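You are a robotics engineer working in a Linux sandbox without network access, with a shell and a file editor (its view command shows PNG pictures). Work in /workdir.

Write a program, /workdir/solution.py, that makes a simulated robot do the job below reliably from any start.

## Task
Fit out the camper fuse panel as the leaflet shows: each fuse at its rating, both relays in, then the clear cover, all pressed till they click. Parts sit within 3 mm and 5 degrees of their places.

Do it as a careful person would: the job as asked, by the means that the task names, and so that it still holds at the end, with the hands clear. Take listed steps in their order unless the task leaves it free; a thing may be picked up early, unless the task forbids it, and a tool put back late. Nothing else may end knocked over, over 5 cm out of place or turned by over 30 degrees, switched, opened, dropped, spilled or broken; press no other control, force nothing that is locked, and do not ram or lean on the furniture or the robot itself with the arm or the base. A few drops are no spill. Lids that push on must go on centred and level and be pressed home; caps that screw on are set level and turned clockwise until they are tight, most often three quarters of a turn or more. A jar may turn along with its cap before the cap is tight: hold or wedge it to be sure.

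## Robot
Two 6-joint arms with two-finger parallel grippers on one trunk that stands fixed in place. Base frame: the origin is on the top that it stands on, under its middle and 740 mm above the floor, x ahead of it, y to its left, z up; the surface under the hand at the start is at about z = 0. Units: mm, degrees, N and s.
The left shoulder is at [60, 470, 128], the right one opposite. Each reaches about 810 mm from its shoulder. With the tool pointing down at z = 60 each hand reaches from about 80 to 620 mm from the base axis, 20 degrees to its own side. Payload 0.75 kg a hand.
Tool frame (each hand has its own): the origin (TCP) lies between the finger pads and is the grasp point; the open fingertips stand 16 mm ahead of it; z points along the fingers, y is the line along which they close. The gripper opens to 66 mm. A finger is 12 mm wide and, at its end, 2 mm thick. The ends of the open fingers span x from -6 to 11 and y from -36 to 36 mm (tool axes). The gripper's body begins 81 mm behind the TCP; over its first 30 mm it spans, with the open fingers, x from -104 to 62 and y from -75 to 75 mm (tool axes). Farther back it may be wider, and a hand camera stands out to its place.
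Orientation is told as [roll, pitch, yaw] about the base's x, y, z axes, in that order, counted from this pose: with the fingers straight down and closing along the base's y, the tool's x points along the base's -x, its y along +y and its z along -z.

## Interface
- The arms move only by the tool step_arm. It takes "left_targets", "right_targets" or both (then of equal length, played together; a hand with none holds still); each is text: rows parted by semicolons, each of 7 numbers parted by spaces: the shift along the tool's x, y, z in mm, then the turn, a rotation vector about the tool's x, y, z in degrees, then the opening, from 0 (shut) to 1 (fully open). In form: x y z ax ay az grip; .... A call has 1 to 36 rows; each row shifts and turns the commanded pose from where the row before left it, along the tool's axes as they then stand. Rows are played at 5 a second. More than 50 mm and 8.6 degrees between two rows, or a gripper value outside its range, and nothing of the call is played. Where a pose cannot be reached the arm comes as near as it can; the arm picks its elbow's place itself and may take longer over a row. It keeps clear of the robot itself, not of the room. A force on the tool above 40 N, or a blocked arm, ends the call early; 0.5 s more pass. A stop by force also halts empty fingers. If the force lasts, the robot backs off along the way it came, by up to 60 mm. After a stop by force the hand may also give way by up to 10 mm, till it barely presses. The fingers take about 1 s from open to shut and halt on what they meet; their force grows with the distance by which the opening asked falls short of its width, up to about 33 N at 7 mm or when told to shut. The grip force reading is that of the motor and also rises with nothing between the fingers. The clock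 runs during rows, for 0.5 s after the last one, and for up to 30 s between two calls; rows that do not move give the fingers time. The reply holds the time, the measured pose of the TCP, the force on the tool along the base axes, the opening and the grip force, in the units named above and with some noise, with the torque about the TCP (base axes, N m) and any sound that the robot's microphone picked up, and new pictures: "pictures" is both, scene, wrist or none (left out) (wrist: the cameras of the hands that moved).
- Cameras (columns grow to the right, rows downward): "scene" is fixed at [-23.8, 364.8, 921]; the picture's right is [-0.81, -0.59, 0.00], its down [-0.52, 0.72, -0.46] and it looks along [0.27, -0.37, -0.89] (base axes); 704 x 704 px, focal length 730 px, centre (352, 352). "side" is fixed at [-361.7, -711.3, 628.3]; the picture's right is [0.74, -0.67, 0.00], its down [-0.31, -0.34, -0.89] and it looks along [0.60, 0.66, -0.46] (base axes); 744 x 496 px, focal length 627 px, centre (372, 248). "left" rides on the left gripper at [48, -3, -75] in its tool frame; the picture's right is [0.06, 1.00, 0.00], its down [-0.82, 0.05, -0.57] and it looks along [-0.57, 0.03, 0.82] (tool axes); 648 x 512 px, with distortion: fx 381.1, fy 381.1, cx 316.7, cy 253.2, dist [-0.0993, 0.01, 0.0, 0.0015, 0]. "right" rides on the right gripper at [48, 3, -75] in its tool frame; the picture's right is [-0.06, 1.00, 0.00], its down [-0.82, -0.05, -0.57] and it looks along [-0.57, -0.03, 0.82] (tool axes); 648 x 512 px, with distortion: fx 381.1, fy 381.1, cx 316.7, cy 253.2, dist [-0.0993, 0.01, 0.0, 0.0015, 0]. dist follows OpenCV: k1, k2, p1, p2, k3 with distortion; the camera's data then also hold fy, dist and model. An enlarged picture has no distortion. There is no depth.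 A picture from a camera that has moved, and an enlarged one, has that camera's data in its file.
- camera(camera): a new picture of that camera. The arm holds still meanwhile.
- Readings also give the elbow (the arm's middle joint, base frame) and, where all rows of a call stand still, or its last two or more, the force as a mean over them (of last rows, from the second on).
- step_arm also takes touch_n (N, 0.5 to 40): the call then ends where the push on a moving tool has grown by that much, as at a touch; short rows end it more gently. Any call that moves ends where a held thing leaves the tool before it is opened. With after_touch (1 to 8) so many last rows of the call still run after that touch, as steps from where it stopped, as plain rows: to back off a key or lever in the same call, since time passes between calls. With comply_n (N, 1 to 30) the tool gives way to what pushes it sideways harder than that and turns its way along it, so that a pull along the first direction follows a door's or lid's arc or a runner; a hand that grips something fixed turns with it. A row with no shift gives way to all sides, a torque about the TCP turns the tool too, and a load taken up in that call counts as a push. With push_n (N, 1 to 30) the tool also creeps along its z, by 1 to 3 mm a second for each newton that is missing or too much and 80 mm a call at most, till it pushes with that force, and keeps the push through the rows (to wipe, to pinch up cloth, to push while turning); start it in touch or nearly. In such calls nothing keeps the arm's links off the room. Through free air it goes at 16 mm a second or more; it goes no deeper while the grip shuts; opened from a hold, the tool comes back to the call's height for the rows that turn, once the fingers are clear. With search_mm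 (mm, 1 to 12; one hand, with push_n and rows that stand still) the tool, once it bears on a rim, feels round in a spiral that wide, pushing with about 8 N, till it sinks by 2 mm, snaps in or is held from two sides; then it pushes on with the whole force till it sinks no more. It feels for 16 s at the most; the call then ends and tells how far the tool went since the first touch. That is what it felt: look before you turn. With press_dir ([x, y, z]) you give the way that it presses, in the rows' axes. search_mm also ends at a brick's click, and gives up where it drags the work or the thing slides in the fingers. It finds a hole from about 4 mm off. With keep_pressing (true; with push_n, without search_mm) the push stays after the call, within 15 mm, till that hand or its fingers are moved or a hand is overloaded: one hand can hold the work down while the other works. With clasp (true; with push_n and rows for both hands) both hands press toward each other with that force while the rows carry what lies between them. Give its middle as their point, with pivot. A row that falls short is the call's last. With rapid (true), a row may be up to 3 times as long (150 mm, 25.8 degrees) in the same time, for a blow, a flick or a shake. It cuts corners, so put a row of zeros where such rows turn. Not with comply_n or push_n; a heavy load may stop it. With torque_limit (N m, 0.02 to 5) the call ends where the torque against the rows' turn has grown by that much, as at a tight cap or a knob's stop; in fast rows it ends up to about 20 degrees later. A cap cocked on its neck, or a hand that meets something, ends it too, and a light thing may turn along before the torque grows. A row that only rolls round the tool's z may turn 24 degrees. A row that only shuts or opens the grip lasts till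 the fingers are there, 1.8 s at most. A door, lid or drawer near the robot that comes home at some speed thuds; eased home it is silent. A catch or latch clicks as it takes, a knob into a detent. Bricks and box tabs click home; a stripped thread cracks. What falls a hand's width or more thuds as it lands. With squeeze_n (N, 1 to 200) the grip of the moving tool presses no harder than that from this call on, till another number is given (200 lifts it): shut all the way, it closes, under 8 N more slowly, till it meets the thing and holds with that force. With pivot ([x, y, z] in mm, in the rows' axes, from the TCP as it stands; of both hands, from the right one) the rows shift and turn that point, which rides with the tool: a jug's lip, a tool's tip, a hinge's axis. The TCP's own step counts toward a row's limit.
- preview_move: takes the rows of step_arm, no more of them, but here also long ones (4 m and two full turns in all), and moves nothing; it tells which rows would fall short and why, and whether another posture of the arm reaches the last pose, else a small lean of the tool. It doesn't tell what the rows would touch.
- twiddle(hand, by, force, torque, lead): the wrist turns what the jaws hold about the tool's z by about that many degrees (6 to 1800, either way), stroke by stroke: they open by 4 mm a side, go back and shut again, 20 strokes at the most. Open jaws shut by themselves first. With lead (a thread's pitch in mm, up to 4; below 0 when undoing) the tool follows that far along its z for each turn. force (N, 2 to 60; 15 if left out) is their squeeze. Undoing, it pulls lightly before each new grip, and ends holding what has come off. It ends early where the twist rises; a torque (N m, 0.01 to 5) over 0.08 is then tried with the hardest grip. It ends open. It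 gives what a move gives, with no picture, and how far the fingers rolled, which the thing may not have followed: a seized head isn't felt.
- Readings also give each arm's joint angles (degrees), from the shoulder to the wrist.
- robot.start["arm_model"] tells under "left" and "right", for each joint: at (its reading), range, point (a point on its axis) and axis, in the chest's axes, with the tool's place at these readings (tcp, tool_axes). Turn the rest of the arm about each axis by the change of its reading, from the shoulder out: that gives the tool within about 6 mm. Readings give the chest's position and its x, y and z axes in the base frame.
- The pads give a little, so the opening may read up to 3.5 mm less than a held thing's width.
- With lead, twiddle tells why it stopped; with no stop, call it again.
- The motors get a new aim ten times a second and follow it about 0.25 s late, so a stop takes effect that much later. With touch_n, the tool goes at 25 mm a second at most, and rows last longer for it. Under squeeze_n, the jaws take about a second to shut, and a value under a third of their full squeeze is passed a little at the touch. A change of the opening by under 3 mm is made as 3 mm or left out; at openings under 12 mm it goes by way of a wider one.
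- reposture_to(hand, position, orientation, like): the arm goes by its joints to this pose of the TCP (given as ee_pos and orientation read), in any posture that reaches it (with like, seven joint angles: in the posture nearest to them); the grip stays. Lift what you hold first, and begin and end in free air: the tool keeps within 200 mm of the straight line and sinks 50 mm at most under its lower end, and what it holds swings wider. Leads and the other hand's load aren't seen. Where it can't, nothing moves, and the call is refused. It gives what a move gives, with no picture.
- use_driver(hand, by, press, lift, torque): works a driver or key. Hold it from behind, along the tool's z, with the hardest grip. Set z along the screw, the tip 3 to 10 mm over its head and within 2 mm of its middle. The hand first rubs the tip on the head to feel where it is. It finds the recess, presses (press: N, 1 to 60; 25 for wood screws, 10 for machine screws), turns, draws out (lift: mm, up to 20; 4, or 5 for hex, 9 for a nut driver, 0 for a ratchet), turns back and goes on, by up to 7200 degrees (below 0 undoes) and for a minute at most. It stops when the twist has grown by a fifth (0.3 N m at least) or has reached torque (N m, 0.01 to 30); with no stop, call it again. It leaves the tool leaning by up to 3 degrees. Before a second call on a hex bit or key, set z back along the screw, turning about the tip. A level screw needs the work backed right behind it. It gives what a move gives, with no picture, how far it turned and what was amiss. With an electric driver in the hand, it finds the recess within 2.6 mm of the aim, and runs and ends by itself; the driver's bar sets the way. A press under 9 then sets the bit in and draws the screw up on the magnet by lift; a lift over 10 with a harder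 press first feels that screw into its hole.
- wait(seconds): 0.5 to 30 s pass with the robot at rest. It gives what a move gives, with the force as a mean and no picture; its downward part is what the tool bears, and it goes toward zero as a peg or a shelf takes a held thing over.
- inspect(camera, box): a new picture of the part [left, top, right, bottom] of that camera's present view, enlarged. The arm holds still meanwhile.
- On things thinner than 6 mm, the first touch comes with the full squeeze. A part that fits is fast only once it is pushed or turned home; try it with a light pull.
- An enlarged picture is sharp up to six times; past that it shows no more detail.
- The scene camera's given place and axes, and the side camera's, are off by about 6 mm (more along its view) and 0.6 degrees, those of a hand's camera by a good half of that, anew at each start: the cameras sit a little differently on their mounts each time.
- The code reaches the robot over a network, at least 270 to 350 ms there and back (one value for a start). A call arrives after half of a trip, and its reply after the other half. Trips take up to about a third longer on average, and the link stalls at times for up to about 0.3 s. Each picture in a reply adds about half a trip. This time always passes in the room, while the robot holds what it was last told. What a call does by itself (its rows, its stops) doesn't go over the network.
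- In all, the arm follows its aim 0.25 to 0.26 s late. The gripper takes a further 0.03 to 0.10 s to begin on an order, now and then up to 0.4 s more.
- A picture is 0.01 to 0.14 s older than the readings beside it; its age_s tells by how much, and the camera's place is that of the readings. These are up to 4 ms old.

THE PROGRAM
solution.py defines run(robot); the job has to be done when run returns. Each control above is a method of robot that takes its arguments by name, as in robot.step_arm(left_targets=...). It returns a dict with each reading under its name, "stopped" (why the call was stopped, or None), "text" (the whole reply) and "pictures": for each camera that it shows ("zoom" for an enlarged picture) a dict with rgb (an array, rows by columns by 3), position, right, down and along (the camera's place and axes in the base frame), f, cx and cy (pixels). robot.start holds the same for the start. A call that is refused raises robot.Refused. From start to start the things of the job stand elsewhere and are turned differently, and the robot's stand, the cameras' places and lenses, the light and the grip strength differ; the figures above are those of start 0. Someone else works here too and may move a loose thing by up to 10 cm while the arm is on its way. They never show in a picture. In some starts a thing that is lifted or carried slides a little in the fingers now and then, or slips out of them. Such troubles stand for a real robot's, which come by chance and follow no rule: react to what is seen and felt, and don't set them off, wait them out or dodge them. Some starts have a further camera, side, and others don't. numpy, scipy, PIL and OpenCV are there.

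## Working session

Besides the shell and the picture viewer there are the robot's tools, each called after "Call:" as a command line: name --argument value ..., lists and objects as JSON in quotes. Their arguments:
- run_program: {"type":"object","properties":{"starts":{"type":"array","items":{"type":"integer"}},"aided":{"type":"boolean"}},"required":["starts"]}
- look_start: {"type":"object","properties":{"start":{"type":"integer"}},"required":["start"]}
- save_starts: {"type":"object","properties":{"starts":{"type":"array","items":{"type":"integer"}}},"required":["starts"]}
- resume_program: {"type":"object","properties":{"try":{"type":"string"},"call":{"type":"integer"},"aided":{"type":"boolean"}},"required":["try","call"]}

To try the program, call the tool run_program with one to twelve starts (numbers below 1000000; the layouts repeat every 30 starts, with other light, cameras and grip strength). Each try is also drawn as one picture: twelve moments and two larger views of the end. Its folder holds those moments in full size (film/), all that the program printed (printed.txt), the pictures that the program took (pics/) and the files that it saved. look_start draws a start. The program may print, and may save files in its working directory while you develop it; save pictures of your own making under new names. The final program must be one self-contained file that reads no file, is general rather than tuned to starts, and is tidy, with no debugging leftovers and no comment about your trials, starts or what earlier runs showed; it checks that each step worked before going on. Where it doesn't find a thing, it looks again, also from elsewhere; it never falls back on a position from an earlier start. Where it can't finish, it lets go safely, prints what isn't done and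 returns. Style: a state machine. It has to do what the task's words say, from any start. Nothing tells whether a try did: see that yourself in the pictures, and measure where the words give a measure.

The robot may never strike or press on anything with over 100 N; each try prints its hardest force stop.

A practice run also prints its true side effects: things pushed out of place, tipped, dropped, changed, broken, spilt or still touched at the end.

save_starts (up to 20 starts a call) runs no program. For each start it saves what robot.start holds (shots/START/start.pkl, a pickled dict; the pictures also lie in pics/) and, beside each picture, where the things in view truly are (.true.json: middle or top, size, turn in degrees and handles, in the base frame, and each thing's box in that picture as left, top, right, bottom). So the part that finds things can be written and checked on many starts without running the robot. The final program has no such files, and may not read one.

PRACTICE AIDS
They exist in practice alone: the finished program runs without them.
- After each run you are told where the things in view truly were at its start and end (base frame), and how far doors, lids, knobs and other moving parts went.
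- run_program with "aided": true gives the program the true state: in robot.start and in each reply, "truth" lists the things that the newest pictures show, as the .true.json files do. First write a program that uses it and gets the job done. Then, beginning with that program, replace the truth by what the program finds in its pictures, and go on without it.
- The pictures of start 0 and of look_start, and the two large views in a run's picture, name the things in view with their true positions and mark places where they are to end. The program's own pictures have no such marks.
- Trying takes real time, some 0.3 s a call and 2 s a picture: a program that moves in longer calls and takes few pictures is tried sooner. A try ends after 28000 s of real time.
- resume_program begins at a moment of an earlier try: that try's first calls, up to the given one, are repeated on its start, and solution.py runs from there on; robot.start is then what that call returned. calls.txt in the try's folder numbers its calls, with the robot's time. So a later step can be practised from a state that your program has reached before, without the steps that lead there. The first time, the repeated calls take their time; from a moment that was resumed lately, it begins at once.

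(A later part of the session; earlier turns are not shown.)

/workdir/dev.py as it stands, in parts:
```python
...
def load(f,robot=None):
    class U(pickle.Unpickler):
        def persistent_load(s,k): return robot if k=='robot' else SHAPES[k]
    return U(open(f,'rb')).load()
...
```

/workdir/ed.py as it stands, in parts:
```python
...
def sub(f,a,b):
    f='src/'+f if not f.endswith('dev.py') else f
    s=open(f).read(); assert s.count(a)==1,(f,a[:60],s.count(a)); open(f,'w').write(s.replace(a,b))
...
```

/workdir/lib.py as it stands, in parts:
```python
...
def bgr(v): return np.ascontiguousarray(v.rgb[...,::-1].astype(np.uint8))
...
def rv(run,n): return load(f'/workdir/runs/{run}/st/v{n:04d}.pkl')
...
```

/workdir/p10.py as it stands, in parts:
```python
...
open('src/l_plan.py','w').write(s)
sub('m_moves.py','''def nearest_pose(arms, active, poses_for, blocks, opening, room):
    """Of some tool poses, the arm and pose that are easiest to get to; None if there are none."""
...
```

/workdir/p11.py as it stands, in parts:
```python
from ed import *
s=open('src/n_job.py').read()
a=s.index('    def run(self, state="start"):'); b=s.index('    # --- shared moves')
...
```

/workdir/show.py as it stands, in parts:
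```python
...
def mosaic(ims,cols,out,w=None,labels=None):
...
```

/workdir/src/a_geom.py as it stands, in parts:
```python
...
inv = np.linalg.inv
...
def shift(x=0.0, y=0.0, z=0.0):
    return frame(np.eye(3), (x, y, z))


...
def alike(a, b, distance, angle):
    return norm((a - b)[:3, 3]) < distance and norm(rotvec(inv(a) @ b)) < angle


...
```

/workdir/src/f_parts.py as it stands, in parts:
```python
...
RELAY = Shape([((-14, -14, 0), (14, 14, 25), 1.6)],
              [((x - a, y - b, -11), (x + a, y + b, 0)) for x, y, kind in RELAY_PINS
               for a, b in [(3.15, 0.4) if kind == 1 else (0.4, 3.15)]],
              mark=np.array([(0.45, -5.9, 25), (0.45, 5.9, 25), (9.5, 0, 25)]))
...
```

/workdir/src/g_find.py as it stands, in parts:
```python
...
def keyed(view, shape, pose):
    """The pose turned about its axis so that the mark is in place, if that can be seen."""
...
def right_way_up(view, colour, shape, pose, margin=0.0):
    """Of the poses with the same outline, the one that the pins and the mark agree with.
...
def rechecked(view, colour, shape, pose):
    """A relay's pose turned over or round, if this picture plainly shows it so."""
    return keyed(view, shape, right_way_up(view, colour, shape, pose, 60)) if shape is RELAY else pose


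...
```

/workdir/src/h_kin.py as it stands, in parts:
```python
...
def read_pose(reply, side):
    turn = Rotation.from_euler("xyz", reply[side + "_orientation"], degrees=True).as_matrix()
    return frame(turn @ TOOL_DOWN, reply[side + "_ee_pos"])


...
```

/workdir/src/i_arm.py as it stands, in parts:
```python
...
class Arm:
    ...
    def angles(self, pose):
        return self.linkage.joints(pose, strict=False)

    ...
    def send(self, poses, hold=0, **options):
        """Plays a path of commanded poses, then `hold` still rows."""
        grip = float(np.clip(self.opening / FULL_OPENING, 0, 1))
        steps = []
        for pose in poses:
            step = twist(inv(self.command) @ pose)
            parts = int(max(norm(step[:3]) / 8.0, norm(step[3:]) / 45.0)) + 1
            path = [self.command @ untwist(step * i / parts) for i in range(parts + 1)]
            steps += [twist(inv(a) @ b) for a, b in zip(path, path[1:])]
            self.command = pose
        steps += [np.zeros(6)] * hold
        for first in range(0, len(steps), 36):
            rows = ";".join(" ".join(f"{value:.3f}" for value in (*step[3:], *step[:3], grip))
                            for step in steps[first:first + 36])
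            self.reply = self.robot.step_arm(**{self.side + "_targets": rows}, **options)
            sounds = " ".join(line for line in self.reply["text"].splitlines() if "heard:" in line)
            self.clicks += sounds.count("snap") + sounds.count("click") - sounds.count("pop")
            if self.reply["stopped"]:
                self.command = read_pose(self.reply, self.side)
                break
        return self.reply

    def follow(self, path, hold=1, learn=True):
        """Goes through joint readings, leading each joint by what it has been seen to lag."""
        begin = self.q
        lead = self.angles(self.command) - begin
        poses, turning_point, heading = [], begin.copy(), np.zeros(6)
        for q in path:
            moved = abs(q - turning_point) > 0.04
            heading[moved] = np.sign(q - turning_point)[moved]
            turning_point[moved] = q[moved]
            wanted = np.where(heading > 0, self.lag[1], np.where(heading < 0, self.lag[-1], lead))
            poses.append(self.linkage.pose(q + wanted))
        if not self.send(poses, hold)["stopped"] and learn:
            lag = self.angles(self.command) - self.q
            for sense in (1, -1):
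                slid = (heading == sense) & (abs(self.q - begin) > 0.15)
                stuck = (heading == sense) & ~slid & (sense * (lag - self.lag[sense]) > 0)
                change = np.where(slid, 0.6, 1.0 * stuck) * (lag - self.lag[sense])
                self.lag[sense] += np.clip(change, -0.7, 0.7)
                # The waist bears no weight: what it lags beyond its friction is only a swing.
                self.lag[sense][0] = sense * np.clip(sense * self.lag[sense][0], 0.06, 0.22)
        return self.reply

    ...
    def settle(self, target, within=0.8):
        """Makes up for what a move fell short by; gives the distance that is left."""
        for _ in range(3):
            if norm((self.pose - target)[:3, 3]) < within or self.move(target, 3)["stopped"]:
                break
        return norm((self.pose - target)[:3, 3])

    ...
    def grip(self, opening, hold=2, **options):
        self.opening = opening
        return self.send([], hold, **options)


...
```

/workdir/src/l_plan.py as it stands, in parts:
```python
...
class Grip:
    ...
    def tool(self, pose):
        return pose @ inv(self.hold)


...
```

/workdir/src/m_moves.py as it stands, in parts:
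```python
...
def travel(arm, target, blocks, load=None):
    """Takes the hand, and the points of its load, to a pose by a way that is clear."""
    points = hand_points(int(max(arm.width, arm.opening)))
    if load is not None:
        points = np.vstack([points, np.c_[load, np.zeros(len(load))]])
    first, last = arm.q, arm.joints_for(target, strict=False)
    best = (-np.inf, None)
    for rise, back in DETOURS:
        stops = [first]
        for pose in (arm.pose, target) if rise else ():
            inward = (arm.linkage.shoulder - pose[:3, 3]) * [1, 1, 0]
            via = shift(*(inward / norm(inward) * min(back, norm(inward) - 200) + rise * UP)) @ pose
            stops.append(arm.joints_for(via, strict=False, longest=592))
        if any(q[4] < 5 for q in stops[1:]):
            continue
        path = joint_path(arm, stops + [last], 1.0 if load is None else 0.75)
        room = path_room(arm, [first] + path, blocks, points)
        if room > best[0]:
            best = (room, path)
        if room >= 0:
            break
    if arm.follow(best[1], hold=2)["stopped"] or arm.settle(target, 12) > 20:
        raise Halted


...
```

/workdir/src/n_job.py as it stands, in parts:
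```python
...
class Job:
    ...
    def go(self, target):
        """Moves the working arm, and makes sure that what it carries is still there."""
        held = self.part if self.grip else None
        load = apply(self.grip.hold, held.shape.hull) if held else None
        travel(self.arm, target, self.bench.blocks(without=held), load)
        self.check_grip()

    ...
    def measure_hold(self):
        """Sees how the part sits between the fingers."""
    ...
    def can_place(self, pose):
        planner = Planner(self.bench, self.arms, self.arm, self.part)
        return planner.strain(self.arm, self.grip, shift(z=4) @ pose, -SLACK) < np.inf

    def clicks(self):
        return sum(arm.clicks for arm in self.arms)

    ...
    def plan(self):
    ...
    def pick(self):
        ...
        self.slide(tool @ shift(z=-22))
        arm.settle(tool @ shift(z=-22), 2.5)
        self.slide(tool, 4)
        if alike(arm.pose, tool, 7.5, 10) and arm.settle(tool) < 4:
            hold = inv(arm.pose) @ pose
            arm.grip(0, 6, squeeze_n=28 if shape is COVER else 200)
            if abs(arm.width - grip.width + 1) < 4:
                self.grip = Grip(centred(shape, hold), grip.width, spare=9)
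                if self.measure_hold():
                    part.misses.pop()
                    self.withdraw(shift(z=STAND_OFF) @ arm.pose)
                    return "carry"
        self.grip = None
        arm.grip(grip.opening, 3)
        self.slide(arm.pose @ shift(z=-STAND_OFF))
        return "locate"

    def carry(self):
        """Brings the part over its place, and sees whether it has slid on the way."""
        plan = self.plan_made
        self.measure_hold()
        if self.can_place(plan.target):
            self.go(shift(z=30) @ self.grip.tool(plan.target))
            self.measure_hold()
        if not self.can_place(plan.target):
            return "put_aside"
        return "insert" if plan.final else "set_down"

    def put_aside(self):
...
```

```bash
cd /workdir && cat src/g_find.py
```

```text
# ---------------------------------------------------------------------------
# Finding things: roughly on a map of the bench, then closely in one picture
# ---------------------------------------------------------------------------
CELL = 2.5
FIXED = 1e-3
MAP_X, MAP_Y = np.arange(-20, 690, CELL), np.arange(-740, 480, CELL)


def bench_map(views, colour, z):
    """For each cell of the level z, the evidence for a colour: from -1 to 1, and 0 if unseen."""
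    total = count = 0.0
    for view in views:
        like, shown = view.plan(likeness(view, colour), np.eye(4), MAP_X, MAP_Y, z)
        steepness = view.pose[2, 3] / np.hypot(view.pose[2, 3], np.hypot(
            MAP_X[:, None] - view.pose[0, 3], MAP_Y - view.pose[1, 3]))
        weight = shown * (steepness > 0.45) * steepness ** 2
        total, count = total + weight * (2 * like - 1), count + weight
    return (total / np.maximum(count, 0.15)).astype(np.float32)


def map_values(evidence, points):
    """A map's values under these points; 0 beyond its edges."""
    rows, columns = np.rint((points[:, :2] - [MAP_X[0], MAP_Y[0]]) / CELL).astype(int).T
    inside = (rows >= 0) & (rows < len(MAP_X)) & (columns >= 0) & (columns < len(MAP_Y))
    return evidence[rows * inside, columns * inside] * inside


def spot_area(evidence, low, high, yaws, rim=8.0):
    """The level pose at which a rectangle is best filled and its rim clear, and how well."""
    steps = np.arange(-int((max(norm(low), norm(high)) + rim) / CELL), 1) * CELL
    grid = np.stack(np.meshgrid(*[np.r_[steps, -steps[-2::-1]]] * 2, indexing="ij"), -1)
    best = (-1.0, None)
    for yaw in yaws:
        local = grid @ turn_z(yaw)[:2, :2]
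        beyond = np.maximum(low - local, local - high).max(axis=2)
        inside = ramp(beyond, CELL / 2, -CELL / 2).astype(np.float32)
        template = 2 * inside - (beyond < rim)
        score = cv2.filter2D(evidence, -1, template, borderType=cv2.BORDER_CONSTANT)
        r, c = np.unravel_index(score.argmax(), score.shape)
        if score[r, c] / abs(template).sum() > best[0]:
            best = (score[r, c] / abs(template).sum(), flat(MAP_X[r], MAP_Y[c], yaw))
    return best


def spot_patches(views, colour, radius, z):
    """Places of lone patches of a colour, the clearest first, each with its score."""
    found = []
    core, outer = (disc(r / CELL).astype(np.float32) for r in (radius, radius + 26))
    gap = disc((radius + 18) / CELL)
    outer -= np.pad(gap, (len(outer) - len(gap)) // 2)
    for view in views:
        like = np.maximum(bench_map([view], colour, z), 0)
        like = cv2.morphologyEx(like, cv2.MORPH_CLOSE, disc(2))
        score = cv2.filter2D(like, -1, core / core.sum()) - cv2.filter2D(like, -1, outer / outer.sum())
        score = blur(score, 1.5)
        for r, c in np.argwhere((score == cv2.dilate(score, gap)) & (score > 0.12)):
            place = np.array([MAP_X[r], MAP_Y[c], z])
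            sight = view.pose[:3, 3] - place
            found.append((score[r, c] * (sight[2] / norm(sight)) ** 2, place))
    places = []
    for score, place in sorted(found, key=lambda item: -item[0]):
        if all(norm(place - other) > 28 for _, other in places):
            places.append((score, place))
    return places


def colour_finder(view, colour, shape, pose, held=False):
    """Goes by a part's colour, less its faint glow on other things, lettering and glare filled in."""
    like = likeness(view, colour)
    if shape is FUSE and (like > 0.9).any():
        _, saturation, value = tones(view)
        chroma = saturation * value
        usual = np.percentile(chroma[like > 0.9], 80)
        glow = (0.1, 0.28) if colour in ("green", "blue") and not held else (0.18, 0.5)
        glare = ramp(chroma, 45, 65) * ramp(value, 200, 240)
        like *= np.maximum(ramp(chroma / usual, *glow), glare)
    pixels_per_mm = view.focal[0] / norm(shape.centre(pose) - view.pose[:3, 3])
    like = cv2.morphologyEx(like, cv2.MORPH_CLOSE, disc(5 if shape is COVER else 1 + 1.2 * pixels_per_mm))
    if shape is FUSE:
        filled = binary_fill_holes(like > 0.7)
        holes = cv2.dilate((filled & (like <= 0.7)).astype(np.uint8), disc(2))
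        like = np.maximum(like, holes * cv2.erode(filled.astype(np.uint8), disc(1)))
    return AreaFinder(view, like, shape)


def close_finder(view, colour, shape, pose, held=False):
    if shape is RELAY:
        return EdgeFinder(view, shape, pose)
    return colour_finder(view, colour, shape, pose, held)


def mark_darkness(view, shape, pose):
    """How much darker the place of the mark is than the top face as a whole, up to 1."""
    middle = shape.mark.mean(axis=0)
    mark = np.vstack([middle + spread * (shape.mark - middle) for spread in (0.15, 0.35, 0.55, -0.25)])
    face = np.array([(x, y, middle[2]) for x in range(-10, 11, 4) for y in range(-10, 11, 4)])
    dark, light = (sample(view.grey, view.pixels(pose, points)) for points in (mark, face))
    return 1 - np.median(dark) / (np.percentile(light, 60) + 1)


def keyed(view, shape, pose):
    """The pose turned about its axis so that the mark is in place, if that can be seen."""
    sight = (inv(pose) @ view.pose)[:3, 3] - shape.high * UP
    if (shape.mark is None or sight[2] < 0.17 * norm(sight)
            or not view.shows(view.pixels(pose, shape.high * UP))):
        return pose
    poses = [pose @ flat(0, 0, yaw) for yaw in (0, 90, 180, 270)]
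    darkness = np.array([mark_darkness(view, shape, guess) for guess in poses])
    second, first = np.sort(darkness)[-2:]
    return poses[darkness.argmax()] if first > max(second, 0) + 0.35 else pose


def metal_evidence(view, colour, shape, body):
    """For each pixel, whether it shows a pin: from -1 to 1, and 0 behind a finger."""
    if shape is RELAY:
        green = blur(view.rgb[..., 1], 0.7)
        ring = cv2.dilate(body, np.ones((9, 9)), iterations=int(np.sqrt(body.sum()) / 10) + 1) > body
        usual = np.percentile(green[ring], 70) if ring.any() else 255
        metal = np.maximum(likeness(view, "brass"), ramp(green, usual + 15, usual + 35)
                           * ramp(green, 180, 210) * (body == 0))
    else:
        metal = 1 - sum(likeness(view, name) for name in ("wood", "brown", colour))
    return (2 * metal - 1) * (view.hidden == 0)


def right_way_up(view, colour, shape, pose, margin=0.0):
    """Of the poses with the same outline, the one that the pins and the mark agree with.

    With a margin (mm squared), the given pose stands unless another is better by that much.
    """
    body = stencil(view.size, [view.pixels(pose, shape.points)])
    evidence = metal_evidence(view, colour, shape, body)
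    pixels_per_mm = view.focal[0] / norm(shape.centre(pose) - view.pose[:3, 3])

    def agreement(guess):
        eye = (inv(guess) @ view.pose)[:3, 3]
        pins = stencil(view.size, [view.pixels(guess, corners(*pin)) for pin in shape.pins])
        score = evidence[(pins > 0) & ((body == 0) | (eye[2] < 0))].sum()
        if guess[2, 2] > 0.9:
            score = max(score, 0.0)
        if shape.mark is not None and eye[2] > shape.high[2]:
            mark = stencil(view.size, [view.pixels(guess, shape.mark)]) > 0
            darkness = ramp(mark_darkness(view, shape, guess), 0.15, 0.45)
            score += 3 * (2 * darkness * (evidence[mark] < 0) - 1).sum()
        return score / pixels_per_mm ** 2

    guesses = [shape.placed(pose @ turn, shape.centre(pose)) for turn in shape.look_alikes()]
    best = max((guess for guess in guesses if shape is RELAY or guess[2, 2] > -0.7), key=agreement)
    return pose if margin and agreement(best) < max(agreement(pose) + margin, 10) else best


def freedom(pose, axis, turn_about, turn_across, shift_along, shift_across):
    """How far a fit may move a pose about and along each of its own axes, given one axis."""
    along = abs(np.asarray(axis, float) @ pose[:3, :3]) > 0.7
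    return np.r_[np.where(along, turn_about, turn_across), np.where(along, shift_along, shift_across)]


def level(shape, pose):
    """The nearest pose in which the body rests on one of its faces."""
    up = pose[2, :3]
    face = pose[:3, :3] @ (np.sign(up) * (abs(up) == abs(up).max()))
    axis = np.cross(face, (0, 0, 1))
    turn = rot(axis / max(norm(axis), 1e-9) * np.degrees(np.arccos(min(face[2], 1.0))))
    return shape.placed(turn @ pose[:3, :3], shape.centre(pose))


def at_height(view, shape, pose, foot):
    """The pose slid along the line of sight till the body's foot is at this height."""
    sight = shape.centre(pose) - view.pose[:3, 3]
    return shift(*(sight * (foot - shape.foot(pose)) / sight[2])) @ pose


def find_part(view, colour, shape, centre, reach, support):
    """A resting part's pose from a picture of its place, and how well it fits.

    `support` gives the height of what lies under a point.
    """
    rests = [np.eye(4), frame((90, 0, 0))] + [frame((0, 90, 0))] * (shape is FUSE)
    turns = [[flat(0, 0, yaw) @ rest for yaw in range(0, 180, 6)] for rest in rests]
    pose = shape.placed(np.eye(4), centre)
    pose, fill = colour_finder(view, colour, shape, pose).match(
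        [shape.placed(turn, centre) for turn in turns[0][::2] + turns[1][::2]], reach)
    if fill < 0.1:
        return pose, 0.0
    finder = close_finder(view, colour, shape, pose)
    guesses = []
    for group, foot in itertools.product(turns, (0, shape.pin_length, HOLDER_Z, DECK_Z, DECK_Z + 6)):
        poses = [at_height(view, shape, shape.placed(turn, shape.centre(pose)), foot) for turn in group]
        guess, fill = finder.match(poses, 10)
        ground = support(shape.centre(guess))
        if foot == ground or (group is turns[0] and (0 < foot - ground <= shape.pin_length
                                                     or (foot, ground) == (HOLDER_Z, 0))):
            guesses.append((fill, foot, guess))
    found = []
    for fill, foot, guess in sorted(guesses, key=lambda item: -item[0])[:3]:
        guess, _ = finder.fit(guess, freedom(guess, UP, 8, FIXED, 1, 8), finder.reaches[:2] * 2)
        guess = right_way_up(view, colour, shape, guess)
        if guess[2, 2] > 0.9 and foot == 0:  # on the bench, its pins can only point up
            guess = shape.placed(guess @ frame((180, 0, 0)), shape.centre(guess))
        guess = at_height(view, shape, guess, foot)
        guess, quality = finder.fit(guess, freedom(guess, UP, 5, FIXED, 0.3, 5))
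        found.append(((fill + quality) / 2, quality, at_height(view, shape, guess, foot)))
    score, quality, pose = max(found, key=lambda item: item[0], default=(0.0, 0.0, pose))
    if quality < 0.5:
        leaning, ground = pose, support(shape.centre(pose))
        for reaches in ((4, 3, 2.5, 1.5), (1.5, 0.8, 0.5, 0.4)):
            leaning = at_height(view, shape, leaning, np.clip(shape.foot(leaning), ground, ground + 9))
            leaning, other = finder.fit(leaning, (12, 12, 12, 1, 1, 1), reaches)
        if other > max(0.65, quality + 0.3) and abs(leaning[2, :3]).max() < 0.99:
            return keyed(view, shape, leaning), other
    return keyed(view, shape, pose), score


def slid_along(finder, pose):
    """The cover's pose shifted along its length as far as the ends that are in view ask for."""
    ys, slides = np.arange(-240, 241, 2.0), np.arange(-110, 111, 2.0)
    like, shown = finder.view.plan(finder.image, pose, np.arange(-12, 13, 4.0), ys, COVER.high[2])
    evidence = 2 * ((2 * like - 1) * shown).mean(axis=0)
    scores = [evidence[abs(ys - slide) < COVER.high[1]].sum() - 0.2 * abs(slide) for slide in slides]
    return pose @ shift(y=slides[np.argmax(scores)])


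def fit_cover(view, guess, reach, lengthwise=8.0):
    """The cover's pose at the height and slope of the guess, and how well it fits."""
    finder, foot = colour_finder(view, "clear", COVER, guess), COVER.foot(guess)
    pose = finder.match([COVER.placed(flat(0, 0, yaw) @ guess, COVER.centre(guess))
                         for yaw in range(-20, 21, 2)], reach)[0]
    for stage in (1, 2):
        pose = at_height(view, COVER, pose, foot)
        if stage == 2:
            pose = slid_along(finder, pose @ shift(y=(inv(pose) @ guess)[1, 3]))
        pose, quality = finder.fit(pose, (FIXED, FIXED, 5, 8, lengthwise, 1), (7, 4, 2.5, 1.5, 1))
    inside = (stencil(view.size, [view.pixels(pose, COVER.points)]) > 0) & (view.hidden == 0)
    fill = 2 * finder.image[inside].sum() / (inside.sum() + 1) - 1
    return at_height(view, COVER, pose, foot), (quality + fill) / 2


def find_cover(view, guess, support):
    """The cover's pose on the bench, on the panel, or propped on something; and its fit."""
    guess = level(COVER, guess)
    best, quality = fit_cover(view, at_height(view, COVER, guess, 0.0), 35)
    if max(support(point) for point in apply(best, COVER.hull)) > 0:
        guess, quality = best, quality + 0.03
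        for foot, slope in ((LABEL_Z + 2, 0), (0, 5), (0, -5), (0, 9), (0, -9)):
            other = at_height(view, COVER, guess @ frame((slope, 0, 0)), foot)
            other, better = fit_cover(view, other, 20)
            if better > quality:
                best, quality = other, better
    return best, quality


def rechecked(view, colour, shape, pose):
    """A relay's pose turned over or round, if this picture plainly shows it so."""
    return keyed(view, shape, right_way_up(view, colour, shape, pose, 60)) if shape is RELAY else pose


def find_again(view, colour, shape, pose):
    """A part's pose from the hand that is about to take it; None if it isn't there."""
    if shape is COVER:
        found, quality = fit_cover(view, pose, 12, FIXED)
        along = (inv(found) @ pose)[1, 3]  # from this near, its ends only tell of a large shift
        return found @ shift(y=along) if quality > 0.35 and abs(along) < 20 else None
    finder = close_finder(view, colour, shape, pose)
    best, least = None, 0.85
    for yaw in (0, -5, 5, -10, 10):
        match, fill = finder.match([shape.placed(flat(0, 0, yaw) @ pose, shape.centre(pose))], 12)
        guess, quality = finder.fit(match, freedom(match, UP, 4, FIXED, 2, 4))
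        if quality < 0.8 and abs(guess[2, 3] - match[2, 3]) > 3:
            guess, quality = finder.fit(match, freedom(match, UP, 4, FIXED, FIXED, 4))
        if fill + quality > least:
            best, least = guess, fill + quality + 0.03
    return None if best is None else rechecked(view, colour, shape, best)


def centred(shape, hold):
    """A part's pose in the tool's axes once the fingers have squared and centred it."""
    axis = hold[:3, abs(hold[1, :3]).argmax()]
    turn = rot(np.degrees(np.cross(axis, (0, np.sign(axis[1]), 0)))) @ hold[:3, :3]
    return shape.placed(turn, shape.centre(hold) * [1, 0, 1])


def blindness(shape, hold):
    """From 0 to 1, how nearly the hand's camera looks along a held fuse, which hides its lean."""
    _, y, z = apply(inv(hold), EYE) - shape.high * UP
    return ramp(np.degrees(np.arctan2(abs(y), z)), 16, 8) if shape is FUSE else 0.0


def find_held(view, colour, shape, hold):
    """A held part's pose in the tool's axes, from where it was before; None if it isn't seen."""
    pose, closing = view.tool @ hold, view.tool[:3, 1]
    whole = copy.copy(view)
    whole.hidden = np.zeros_like(view.hidden)
    finder = close_finder(whole, colour, shape, pose, held=True)
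    sigma = freedom(pose, closing, 6, 0.6, 0.7, 4)
    tight = sigma / [1 + 30 * blindness(shape, hold), 1, 1, 1, 1, 1]
    best, quality = finder.fit(finder.match([pose], 3)[0] if shape is RELAY else pose, tight)
    if shape is FUSE and (quality < 0.7 or not alike(best, pose, 5, 8)):
        outline = EdgeFinder(whole, shape, pose)  # glare takes a face's colour, but not its edges
        other, better = outline.fit(outline.match([pose], 3)[0], tight)
        if better > 0.75:
            best, quality = other, better
    if quality < 0.7:
        poses = [shape.placed(frame(angle * closing) @ pose, shape.centre(pose) + near * view.pose[:3, 2])
                 for near in (0, -5, 5, 10) for angle in (0, -8, 8, -16, 16, -26, 26, -38, 38)]
        other = finder.fit(finder.match(poses, 12)[0], sigma, [1.6 * r for r in finder.reaches[:2]])[0]
        other, better = finder.fit(other, sigma)
        if better > quality + 0.12:
            best, quality = other, better
    found = inv(view.tool) @ rechecked(view, colour, shape, best)
    if shape is COVER:  # its ends are seen too poorly to tell of a shift along it
        found = found @ shift(y=(apply(inv(found), PAD) - apply(inv(hold), PAD))[1])
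    return found if quality > 0.35 else None
```

```bash
cd /workdir && cat > /tmp/ed4.py <<'E'
from ed import *
sub('i_arm.py','''            if self.reply["stopped"]:
                self.command = read_pose(self.reply, self.side)
                break
''','''            cut_short = "out of reach" in self.reply["text"]
            if self.reply["stopped"] or cut_short:
                self.command = read_pose(self.reply, self.side)
                self.adrift = self.adrift or cut_short
                break
''')
sub('i_arm.py','''        if not self.send(poses, hold)["stopped"] and learn:''','''        if not self.send(poses, hold)["stopped"] and learn and not self.adrift:''')
sub('i_arm.py','''                self.lag[sense] += np.clip(change, -0.7, 0.7)
''','''                self.lag[sense] = np.clip(self.lag[sense] + np.clip(change, -0.7, 0.7), -2.5, 2.5)
''')
sub('m_moves.py','''    if arm.follow(best[1], hold=2)["stopped"] or arm.settle(target, 12) > 20:''','''    if arm.follow(best[1], hold=2)["stopped"] or arm.adrift or arm.settle(target, 12) > 20:''')
sub('g_find.py','''    found = inv(view.tool) @ rechecked(view, colour, shape, best)
''','''    found = inv(view.tool) @ keyed(view, shape, best)
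''')
sub('g_find.py','''def rechecked(view, colour, shape, pose):
    """A relay's pose turned over or round, if this picture plainly shows it so."""
    return keyed(view, shape, right_way_up(view, colour, shape, pose, 60)) if shape is RELAY else pose


''','')
sub('g_find.py','''    return None if best is None else rechecked(view, colour, shape, best)
''','''    if best is not None and shape is RELAY:
        best = keyed(view, shape, right_way_up(view, colour, shape, best, 60))
    return best
''')
sub('n_job.py','''    def clicks(self):''','''    def bring_over(self, pose):
        """Carries the part to above a pose; False if it has slid so that it can't be put there."""
        for _ in range(3):
            if not self.can_place(pose):
                return False
            before = self.grip.hold
            self.go(shift(z=30) @ self.grip.tool(pose))
            self.measure_hold()
            if alike(self.grip.hold, before, 12, 20):
                break
        return self.can_place(pose)

    def clicks(self):''')
sub('n_job.py','''        plan = self.plan_made
        self.measure_hold()
        if self.can_place(plan.target):
            self.go(shift(z=30) @ self.grip.tool(plan.target))
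            self.measure_hold()
        if not self.can_place(plan.target):
            return "put_aside"
        return "insert" if plan.final else "set_down"
''','''        self.measure_hold()
        if not self.bring_over(self.plan_made.target):
            return "put_aside"
        return "insert" if self.plan_made.final else "set_down"
''')
sub('n_job.py','''        self.go(shift(z=30) @ self.grip.tool(plan.target))
        self.measure_hold()
        return "set_down"
''','''        return "set_down" if self.bring_over(plan.target) else "put_aside"
''')
E
PYTHONPATH=. python /tmp/ed4.py; grep -n -A4 "^def alike" src/a_geom.py; sed -n '/^\[127\].*locate/,/^\[232\]/p' runs/051_start41/log.txt | cut -c1-150; python - <<'E'
from lib import *
R='051_start31'
ns=(447,927,929,933,935,939,941,963)
ims=[]
for n in ns:
    try: ims.append(bgr(rv(R,n)))
    except Exception as e: print(n,e); ims.append(np.zeros((10,10,3),np.uint8))
mosaic(ims,4,'v/a.png',380,[str(n) for n in ns])
E
grep -A1 "^\[445\].*read\|^\[924\].*read" runs/051_start31/log.txt | cut -c1-700
```

```text
71:def alike(a, b, distance, angle):
72-    return norm((a - b)[:3, 3]) < distance and norm(rotvec(inv(a) @ b)) < angle
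73-
74-
75-def between(a, b, share):
[127] t=272 locate 50 A fuse right
     find_part v129 q=0.73 [332.28 -33.22   4.45] up [-0. -1.  0.] moved [  9.78   6.78 -25.55]
[129] t=283 plan 50 A fuse right
     plan right 0 > 0 open 43 cost 4.2 ('station', array([ 190.7 , -160.  ,    4.45]), array([ 0., -1.,  0.])) cpu 0.5
[129] t=283 pick 50 A fuse right
     find_again v132 q=0.59 fill=0.61 [-0.   -0.02 -0.    0.11 -0.34  0.57]
     SHORT [3.87 0.51 2.75] [ 3.   -1.2  -0.07] F [4.1 6.  1.8]
     settle [ 3.45 -1.58  0.73] [ 4.31 -2.59 -2.05] F [4.9 8.3 2.2]
[142] t=313 locate 50 A fuse right
     find_part v144 q=0.67 [330.77 -33.28   4.45] up [-0. -1. -0.] moved [-2.06  0.11 -0.34]
[144] t=314 plan 50 A fuse right
     plan right 0 > 0 open 43 cost 4.2 ('station', array([ 190.7 , -160.  ,    4.45]), array([ 0., -1.,  0.])) cpu 0.5
[144] t=314 pick 50 A fuse right
     find_again v147 q=0.56 fill=0.67 [-0.    0.24 -0.    0.03 -0.89  1.08]
     SHORT [ 4.19 -3.07  0.6 ] [ 2.2  -2.66 -0.81] F [ 8.3 11.6 -2. ]
     settle [ 4.14 -2.34  0.2 ] [ 3.85 -1.64  1.45] F [ -6.6 -10.6   0.8]
[157] t=345 locate 50 A fuse right
     find_part v159 q=0.71 [332.15 -33.31   4.45] up [ 0. -1.  0.] moved [ 0.31  0.15 -0.89]
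[159] t=347 plan 50 A fuse right
     plan right 20 > 20 open 43 cost 4.7 ('station', array([ 190.7 , -160.  ,    4.45]), array([ 0., -1.,  0.])) cpu 0.5
[159] t=347 pick 50 A fuse right
     find_again v162 q=0.62 fill=0.40 [-0.   -0.1  -0.    0.1  -0.4   1.57]
     SHORT [ 5.06 -1.67 -0.16] [3.94 0.73 1.82] F [10.  12.1 -0.6]
     settle [ 3.14 -1.46 -0.15] [ 4.44 -0.46  2.1 ] F [-3.8 -4.2  1.8]
[172] t=379 locate 50 A fuse right
     find_part v174 q=0.68 [331.03 -33.25   4.45] up [-0. -1. -0.] moved [-2.67  0.31 -0.4 ]
[174] t=381 plan 50 A fuse right
     plan right -20 > -20 open 43 cost 4.7 ('station', array([ 190.7 , -160.  ,    4.45]), array([ 0., -1.,  0.])) cpu 0.5
[174] t=381 pick 50 A fuse right
     find_again v177 q=0.97 fill=0.74 [ 0.   -0.07 -0.    0.08 -0.3   1.93]
     SHORT [ 4.08 -0.85  2.77] [ 3.3  -0.45  3.21] F [ 9.9 11.7 -1.2]
     settle [ 3.09 -2.25  0.87] [ 2.14 -1.25  0.04] F [-10.9 -13.1   2.1]
     grip 28.0 25.9
     find_held v187 q=0.94 w=28.0 [-1.81  0.45  0.12 -0.05  0.12 -1.4 ]
[188] t=415 carry 50 A fuse right
     find_held v189 q=0.94 w=28.0 [-0.77  0.03 -0.01  0.04 -0.16  0.03]
     SHORT [  4.76 -10.38  -7.07] [ 3.34 -7.73 -1.92] F [ 1.7 -0.3 -6.8]
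     find_held v195 q=0.86 w=28.0 [-0.27 -0.78  0.05  0.13  1.69 -0.3 ]
[195] t=436 set_down 50 A fuse right
     touch 9 [0.73 0.64 0.56] F [-1.3 -1.  10.2] rot [2.05 0.1  0.53]
       f7 [2.01 0.71 0.2 ] [-0.5  2.6  6.8] lead [ 1.15 -0.19  0.06  3.61  0.96 -1.58] rot [ 2.12 -0.28  0.56]
       f2 [3.3  1.83 0.69] [-0.5  0.6  1.7] lead [ 1.24 -0.38 -0.27  3.32  1.17 -1.38] rot [ 2.49 -0.58  0.69]
[208] t=456 locate 50 A fuse right
     find_part v210 q=0.75 [ 181.66 -158.51    4.45] up [-0. -1.  0.] moved [1.66 1.49 0.  ]
[210] t=459 plan 50 A fuse right
     plan right -35 > 55 open 43 cost 2.7 final cpu 0.0
[210] t=459 pick 50 A fuse right
     SHORT [  7.96 -14.63  -7.95] [ 7.36 -3.83 -0.07] F [ 0.8  1.4 -6.2]
     find_again v213 q=0.62 fill=0.71 [ 0.    0.19 -0.   -0.13 -0.69  0.71]
     SHORT [6.63 0.07 2.49] [ 6.42 -2.26 -1.01] F [ 0.2 -7.4  2. ]
[220] t=482 locate 50 A fuse right
     find_part v222 q=0.75 [ 181.87 -159.71    4.45] up [-0. -1.  0.] moved [ 0.91 -1.09 -0.69]
[222] t=485 plan 50 A fuse right
     plan right 55 > -35 open 43 cost 3.3 final cpu 0.0
[222] t=485 pick 50 A fuse right
     find_again v225 q=0.72 fill=0.76 [ 0.   -0.07  0.   -0.09  0.62  0.31]
     SHORT [ 6.5  -4.49 -0.24] [ 7.55 -2.   -0.3 ] F [-1.   7.3 -4. ]
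[232] t=514 locate 50 A fuse right
[445] t=926 read first relay left
     leaflet [  3.   568.87  85.05] holders [array([174. , 270. ,  62.5]), array([   0.,  275., -175.])] [('grey', array([152., -40.]), 3), ('grey', array([280.,  80.]), 3), ('clear', array([ 412., -392.]), 0)]
--
[924] t=2006 read second relay left
     leaflet [  3.   568.87  85.05] holders [array([174. , 270. ,  62.5]), array([ 165. ,  302.5, -177.5])] [('grey', array([ 385., -355.]), 3), ('clear', array([ 415., -392.]), 0)]
```

View /workdir/v/a.png

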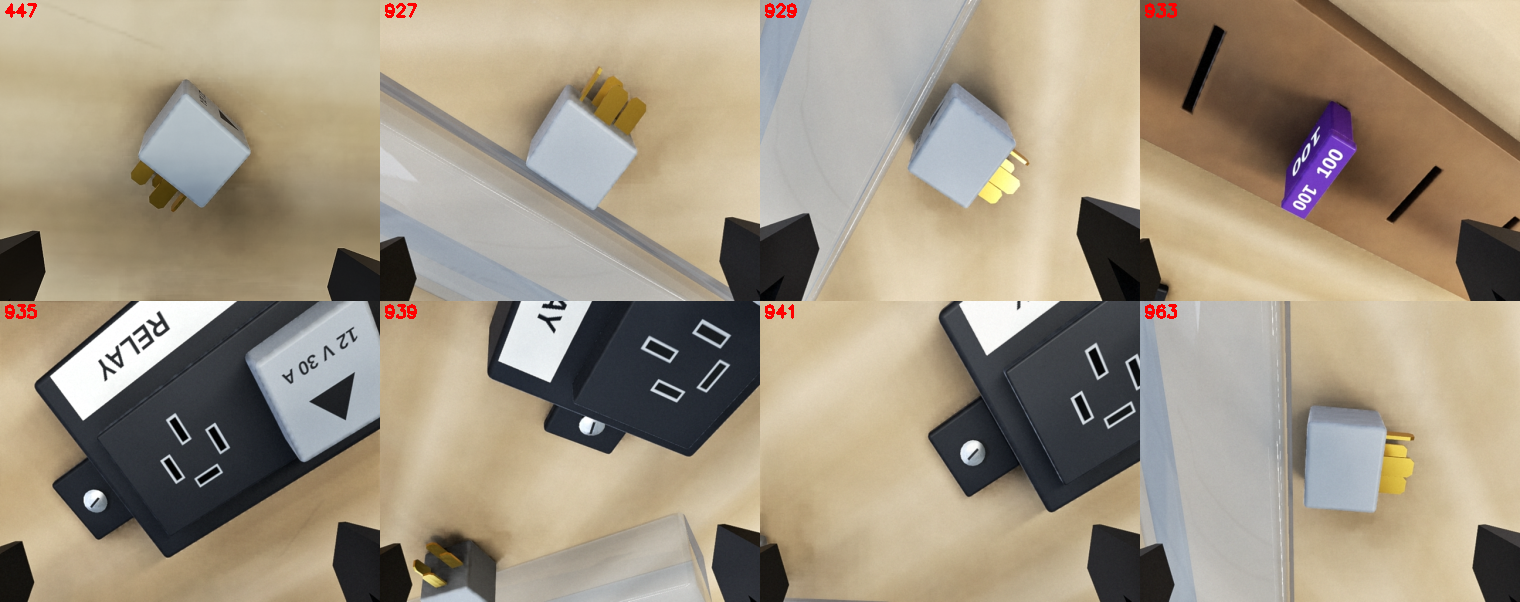

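```bash
cd /workdir && sed -n '/^\[39\].*locate/,/^\[129\]/p' runs/051_start41/log.txt | grep -v "  [fF][0-9]\|leaflet\|panel here" | cut -c1-170 | tail -32; cat > t77.py <<'E'
from lib import *
R='051_start41'
for f in sorted(glob.glob(f'runs/{R}/st/0[0-4]*_*.pkl')):
    n=int(os.path.basename(f)[:4])
    if n>480 or not f.endswith(('locate.pkl','survey.pkl','recover.pkl','press.pkl')): continue
    job,_=load(f); a=job.arms[1]
    print(os.path.basename(f),job.arm.side,'lead',a.angles(a.command)-a.q,a.adrift)
E
python t77.py | head -30; sed -n '/^class Finder/,/^class EdgeF/p' src/d_shape.py
```

```text
[52] t=143 carry 30 A fuse left
     find_held v53 q=0.94 w=28.0 [-0.08 -0.35  0.41  0.09  0.23  0.37]
     find_held v55 q=0.95 w=28.0 [ 0.39 -0.12 -0.05  0.09 -0.03 -0.19]
[55] t=150 insert 30 A fuse left
     touch 8 [ 1.15 -0.31 -0.25] F [ 1.2 -1.6  3.2] rot [-0.2  -0.46  0.06]
   !! 65 step ['the left tool went : [0.0, 0.3, -6.2]', 'stopped in row 3 (left hand): it sank and bears again, or is held from two sides; ']
     find_held v66 q=0.93 w=28.0 [-0.24  0.24 -0.05 -0.13  0.1   0.36]
     SEEK [-0.56 -0.41  0.03  0.99  0.27  6.41] tip [ 1.1   0.16 -6.29]
[69] t=171 press 30 A fuse left
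     touch 13 [-0.36  0.65 -0.32] F [  9.6 -11.3   0.8] rot [-0.78 -0.54  0.19]
   !! 88 step ['heard: snap']
     PRESS height -0.1880236048702031 clicks 1
[91] t=202 next_part 30 A fuse left
[91] t=202 locate 50 A fuse left
     find_part v93 q=0.86 [138.29 -49.75  30.7 ] up [-0.  0.  1.] moved [-1.71  2.75  0.7 ]
[93] t=206 plan 50 A fuse left
     plan left 10 > 10 open 43 cost 0.1 final cpu 0.1
[93] t=206 pick 50 A fuse left
     find_again v95 q=0.99 fill=0.76 [-0.    0.    0.12  0.15  0.39  0.42]
     settle [-1.88  0.08 -1.71] [-1.    0.02 -0.27] F [  2.5 -13.7  -1.3]
     grip 28.0 26.2
     find_held v102 q=0.85 w=28.0 [ 0.19  0.51 -0.18  0.05  0.07 -0.14]
[103] t=224 carry 50 A fuse left
     find_held v104 q=0.90 w=28.0 [-0.14 -0.2   0.24  0.05 -0.26 -0.24]
#### DROP [234. -41. 112.]
   EXC Dropped ['mycarry:2468', 'carry:2204', 'go:1942', 'check_grip:1962'] [401.09  23.8   84.23] 0.0
[107] t=235 recover 50 A fuse left
[108] t=237 survey 50 A fuse left
[127] t=272 read 50 A fuse right
[127] t=272 locate 50 A fuse right
     find_part v129 q=0.73 [332.28 -33.22   4.45] up [-0. -1.  0.] moved [  9.78   6.78 -25.55]
[129] t=283 plan 50 A fuse right
0003_survey.pkl left lead [ 0.61 -0.9   0.26 -0.75 -0.15  0.64] False
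0039_locate.pkl left lead [ 0.9  -0.59 -0.27 -0.78  0.45  1.  ] False
0069_press.pkl left lead [ 0.9  -0.59 -0.27 -0.78  0.45  1.  ] False
0091_locate.pkl left lead [ 0.9  -0.59 -0.27 -0.78  0.45  1.  ] False
0107_recover.pkl left lead [ 0.9  -0.59 -0.27 -0.78  0.45  1.  ] False
0108_survey.pkl left lead [ 0.9  -0.59 -0.27 -0.78  0.45  1.  ] False
0127_locate.pkl right lead [-0.24  0.96 -0.78  1.15  0.94 -0.02] False
0142_locate.pkl right lead [ 0.65 -2.54  0.66  1.39  0.6   0.22] False
0157_locate.pkl right lead [ 0.54 -1.82  0.01  1.47  0.9   0.05] False
0172_locate.pkl right lead [ 0.49 -2.26  0.61  1.24  0.44  0.84] False
0208_locate.pkl right lead [ 1.   -1.59 -1.09  3.27  1.43 -1.73] False
0220_locate.pkl right lead [ 1.29 -1.85 -1.29  3.36  0.87 -1.98] False
0232_locate.pkl right lead [ 1.61 -2.25 -0.91  3.04  0.08 -1.69] False
0244_locate.pkl right lead [ 1.37 -1.84 -1.24  3.26  0.94 -1.66] False
0256_locate.pkl right lead [ 1.36 -2.09 -1.24  2.92  0.02 -1.78] False
0270_locate.pkl right lead [ 0.87 -1.59 -0.02  2.15  0.99 -0.13] False
0304_locate.pkl right lead [ 0.86 -1.52 -0.41  2.55  0.88 -0.66] False
0315_locate.pkl right lead [ 1.03 -2.17  0.46  0.29  1.21  2.36] False
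0330_locate.pkl right lead [ 0.99 -1.7   1.21  0.93  0.5   1.53] False
0345_locate.pkl right lead [ 0.48 -1.81  0.57  1.01  1.12  1.03] False
0360_locate.pkl right lead [ 0.57 -1.82  1.3   0.29  0.68  1.72] False
0390_locate.pkl right lead [ 0.47 -1.43 -0.86  2.69  1.3  -0.69] False
0405_locate.pkl right lead [ 0.6  -2.25 -1.4   3.41  0.74 -2.45] False
0420_locate.pkl right lead [ 1.39 -2.79 -1.03  2.94  0.23 -1.93] False
0422_locate.pkl right lead [ 0.27  0.26 -0.19  2.2   1.21 -0.4 ] False
0460_press.pkl right lead [-0.13  0.96  0.19 -0.21 -0.16 -0.02] False
0479_locate.pkl right lead [ 0.29 -1.4  -0.54  0.1   0.19  0.05] False
class Finder:
    """Finds a shape in an image that is made from a view. Reaches are in mm."""

    creases = False
    reaches = (2.5, 1.5, 0.8, 0.5, 0.4)

    def __init__(self, view, image, shape):
        self.view, self.image, self.shape = view, image, shape

    def match(self, poses, reach):
        """The best of these poses, each slid across the line of sight, and its score up to 1."""
        view, shape = self.view, self.shape
        centre = shape.centre(poses[0])
        grain = 1.5 if shape.size.max() < 50 else 0.6
        zoom = grain * apply(inv(view.pose), centre)[2] / view.focal[0]
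        origin = view.pixels(np.eye(4), centre)
        extent = max(abs(view.pixels(pose, shape.points) - origin).max() for pose in poses)
        half, slack = int(min(extent * zoom, 250)) + 5, int(reach * grain)
        steps = np.arange(-half - slack, half + slack + 1) / zoom
        grid = origin + np.stack(np.meshgrid(steps, steps), -1)
        evidence = self.evidence(sample(blur(self.image, 0.4 / zoom), grid), view.shows(grid))
        best = (-np.inf, None, None, 1)
        for pose in poses:
            scores, full = self.scores(evidence, pose, 2 * half + 1, lambda points: (
                view.pixels(pose, points) - origin) * zoom + half)
            at = np.unravel_index(scores.argmax(), scores.shape)
            if scores[at] > best[0]:
                best = (scores[at], pose, at, full)
        score, pose, (r, c), full = best
        pixel = view.pixels(pose, shape.middle) + (np.array([c, r]) - slack) / zoom
        depth = apply(inv(view.pose) @ pose, shape.middle)[2]
        return shape.placed(pose, apply(view.pose, view.rays(pixel)[0] * depth)), score / full

    def fit(self, pose, sigma, reaches=None):
        """Fits a pose, turning it about the middle; also gives the share of the edges found."""
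        view, shape = self.view, self.shape
        prior = pose = pose @ shift(*shape.middle)
        back = shift(*-shape.middle)
        pixels_per_mm = view.focal[0] / norm((inv(view.pose) @ pose)[:3, 3])
        for reach in reaches or self.reaches:
            reach = max(3, int(reach * pixels_per_mm))
            points, directions, middles = shape.edges(view, pose @ back, 1.0, self.creases)
            pixels, normals, values, shown = cross_profiles(view, self.image, pose @ back, points,
                                                            directions, reach, middles)
            offsets, good = best_steps(self.strength(values[:, :-2] - values[:, 2:]), shown, 0.12)
            if good.sum() < 12:
                return prior @ back, 0.0
            pose, error, _ = solve_pose(view, pose, points[good] - shape.middle,
                                        (pixels + offsets[:, None] * normals)[good], normals[good],
                                        prior, sigma, 0.12 * reach)
        close = abs(error) < max(1.0, 0.2 * pixels_per_mm)
        return pose @ back, close.sum() / max(shown[:, reach].sum(), 0.5 * len(points))


class AreaFinder(Finder):
    """For an image in which the shape is light and all else is dark."""

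    def strength(self, steps):
        return steps

    def evidence(self, patch, shown):
        return ((2 * patch - 1) * shown).astype(np.float32)

    def scores(self, evidence, pose, size, project):
        inside = stencil((size, size), [project(self.shape.points)])
        around = cv2.dilate(inside, disc(4)) - inside
        filled = cv2.matchTemplate(evidence, inside.astype(np.float32), cv2.TM_CCORR)
        spilt = cv2.matchTemplate(np.maximum(evidence, 0), around.astype(np.float32), cv2.TM_CCORR)
        return filled - 0.5 * spilt, inside.sum()


class EdgeFinder(Finder):
```

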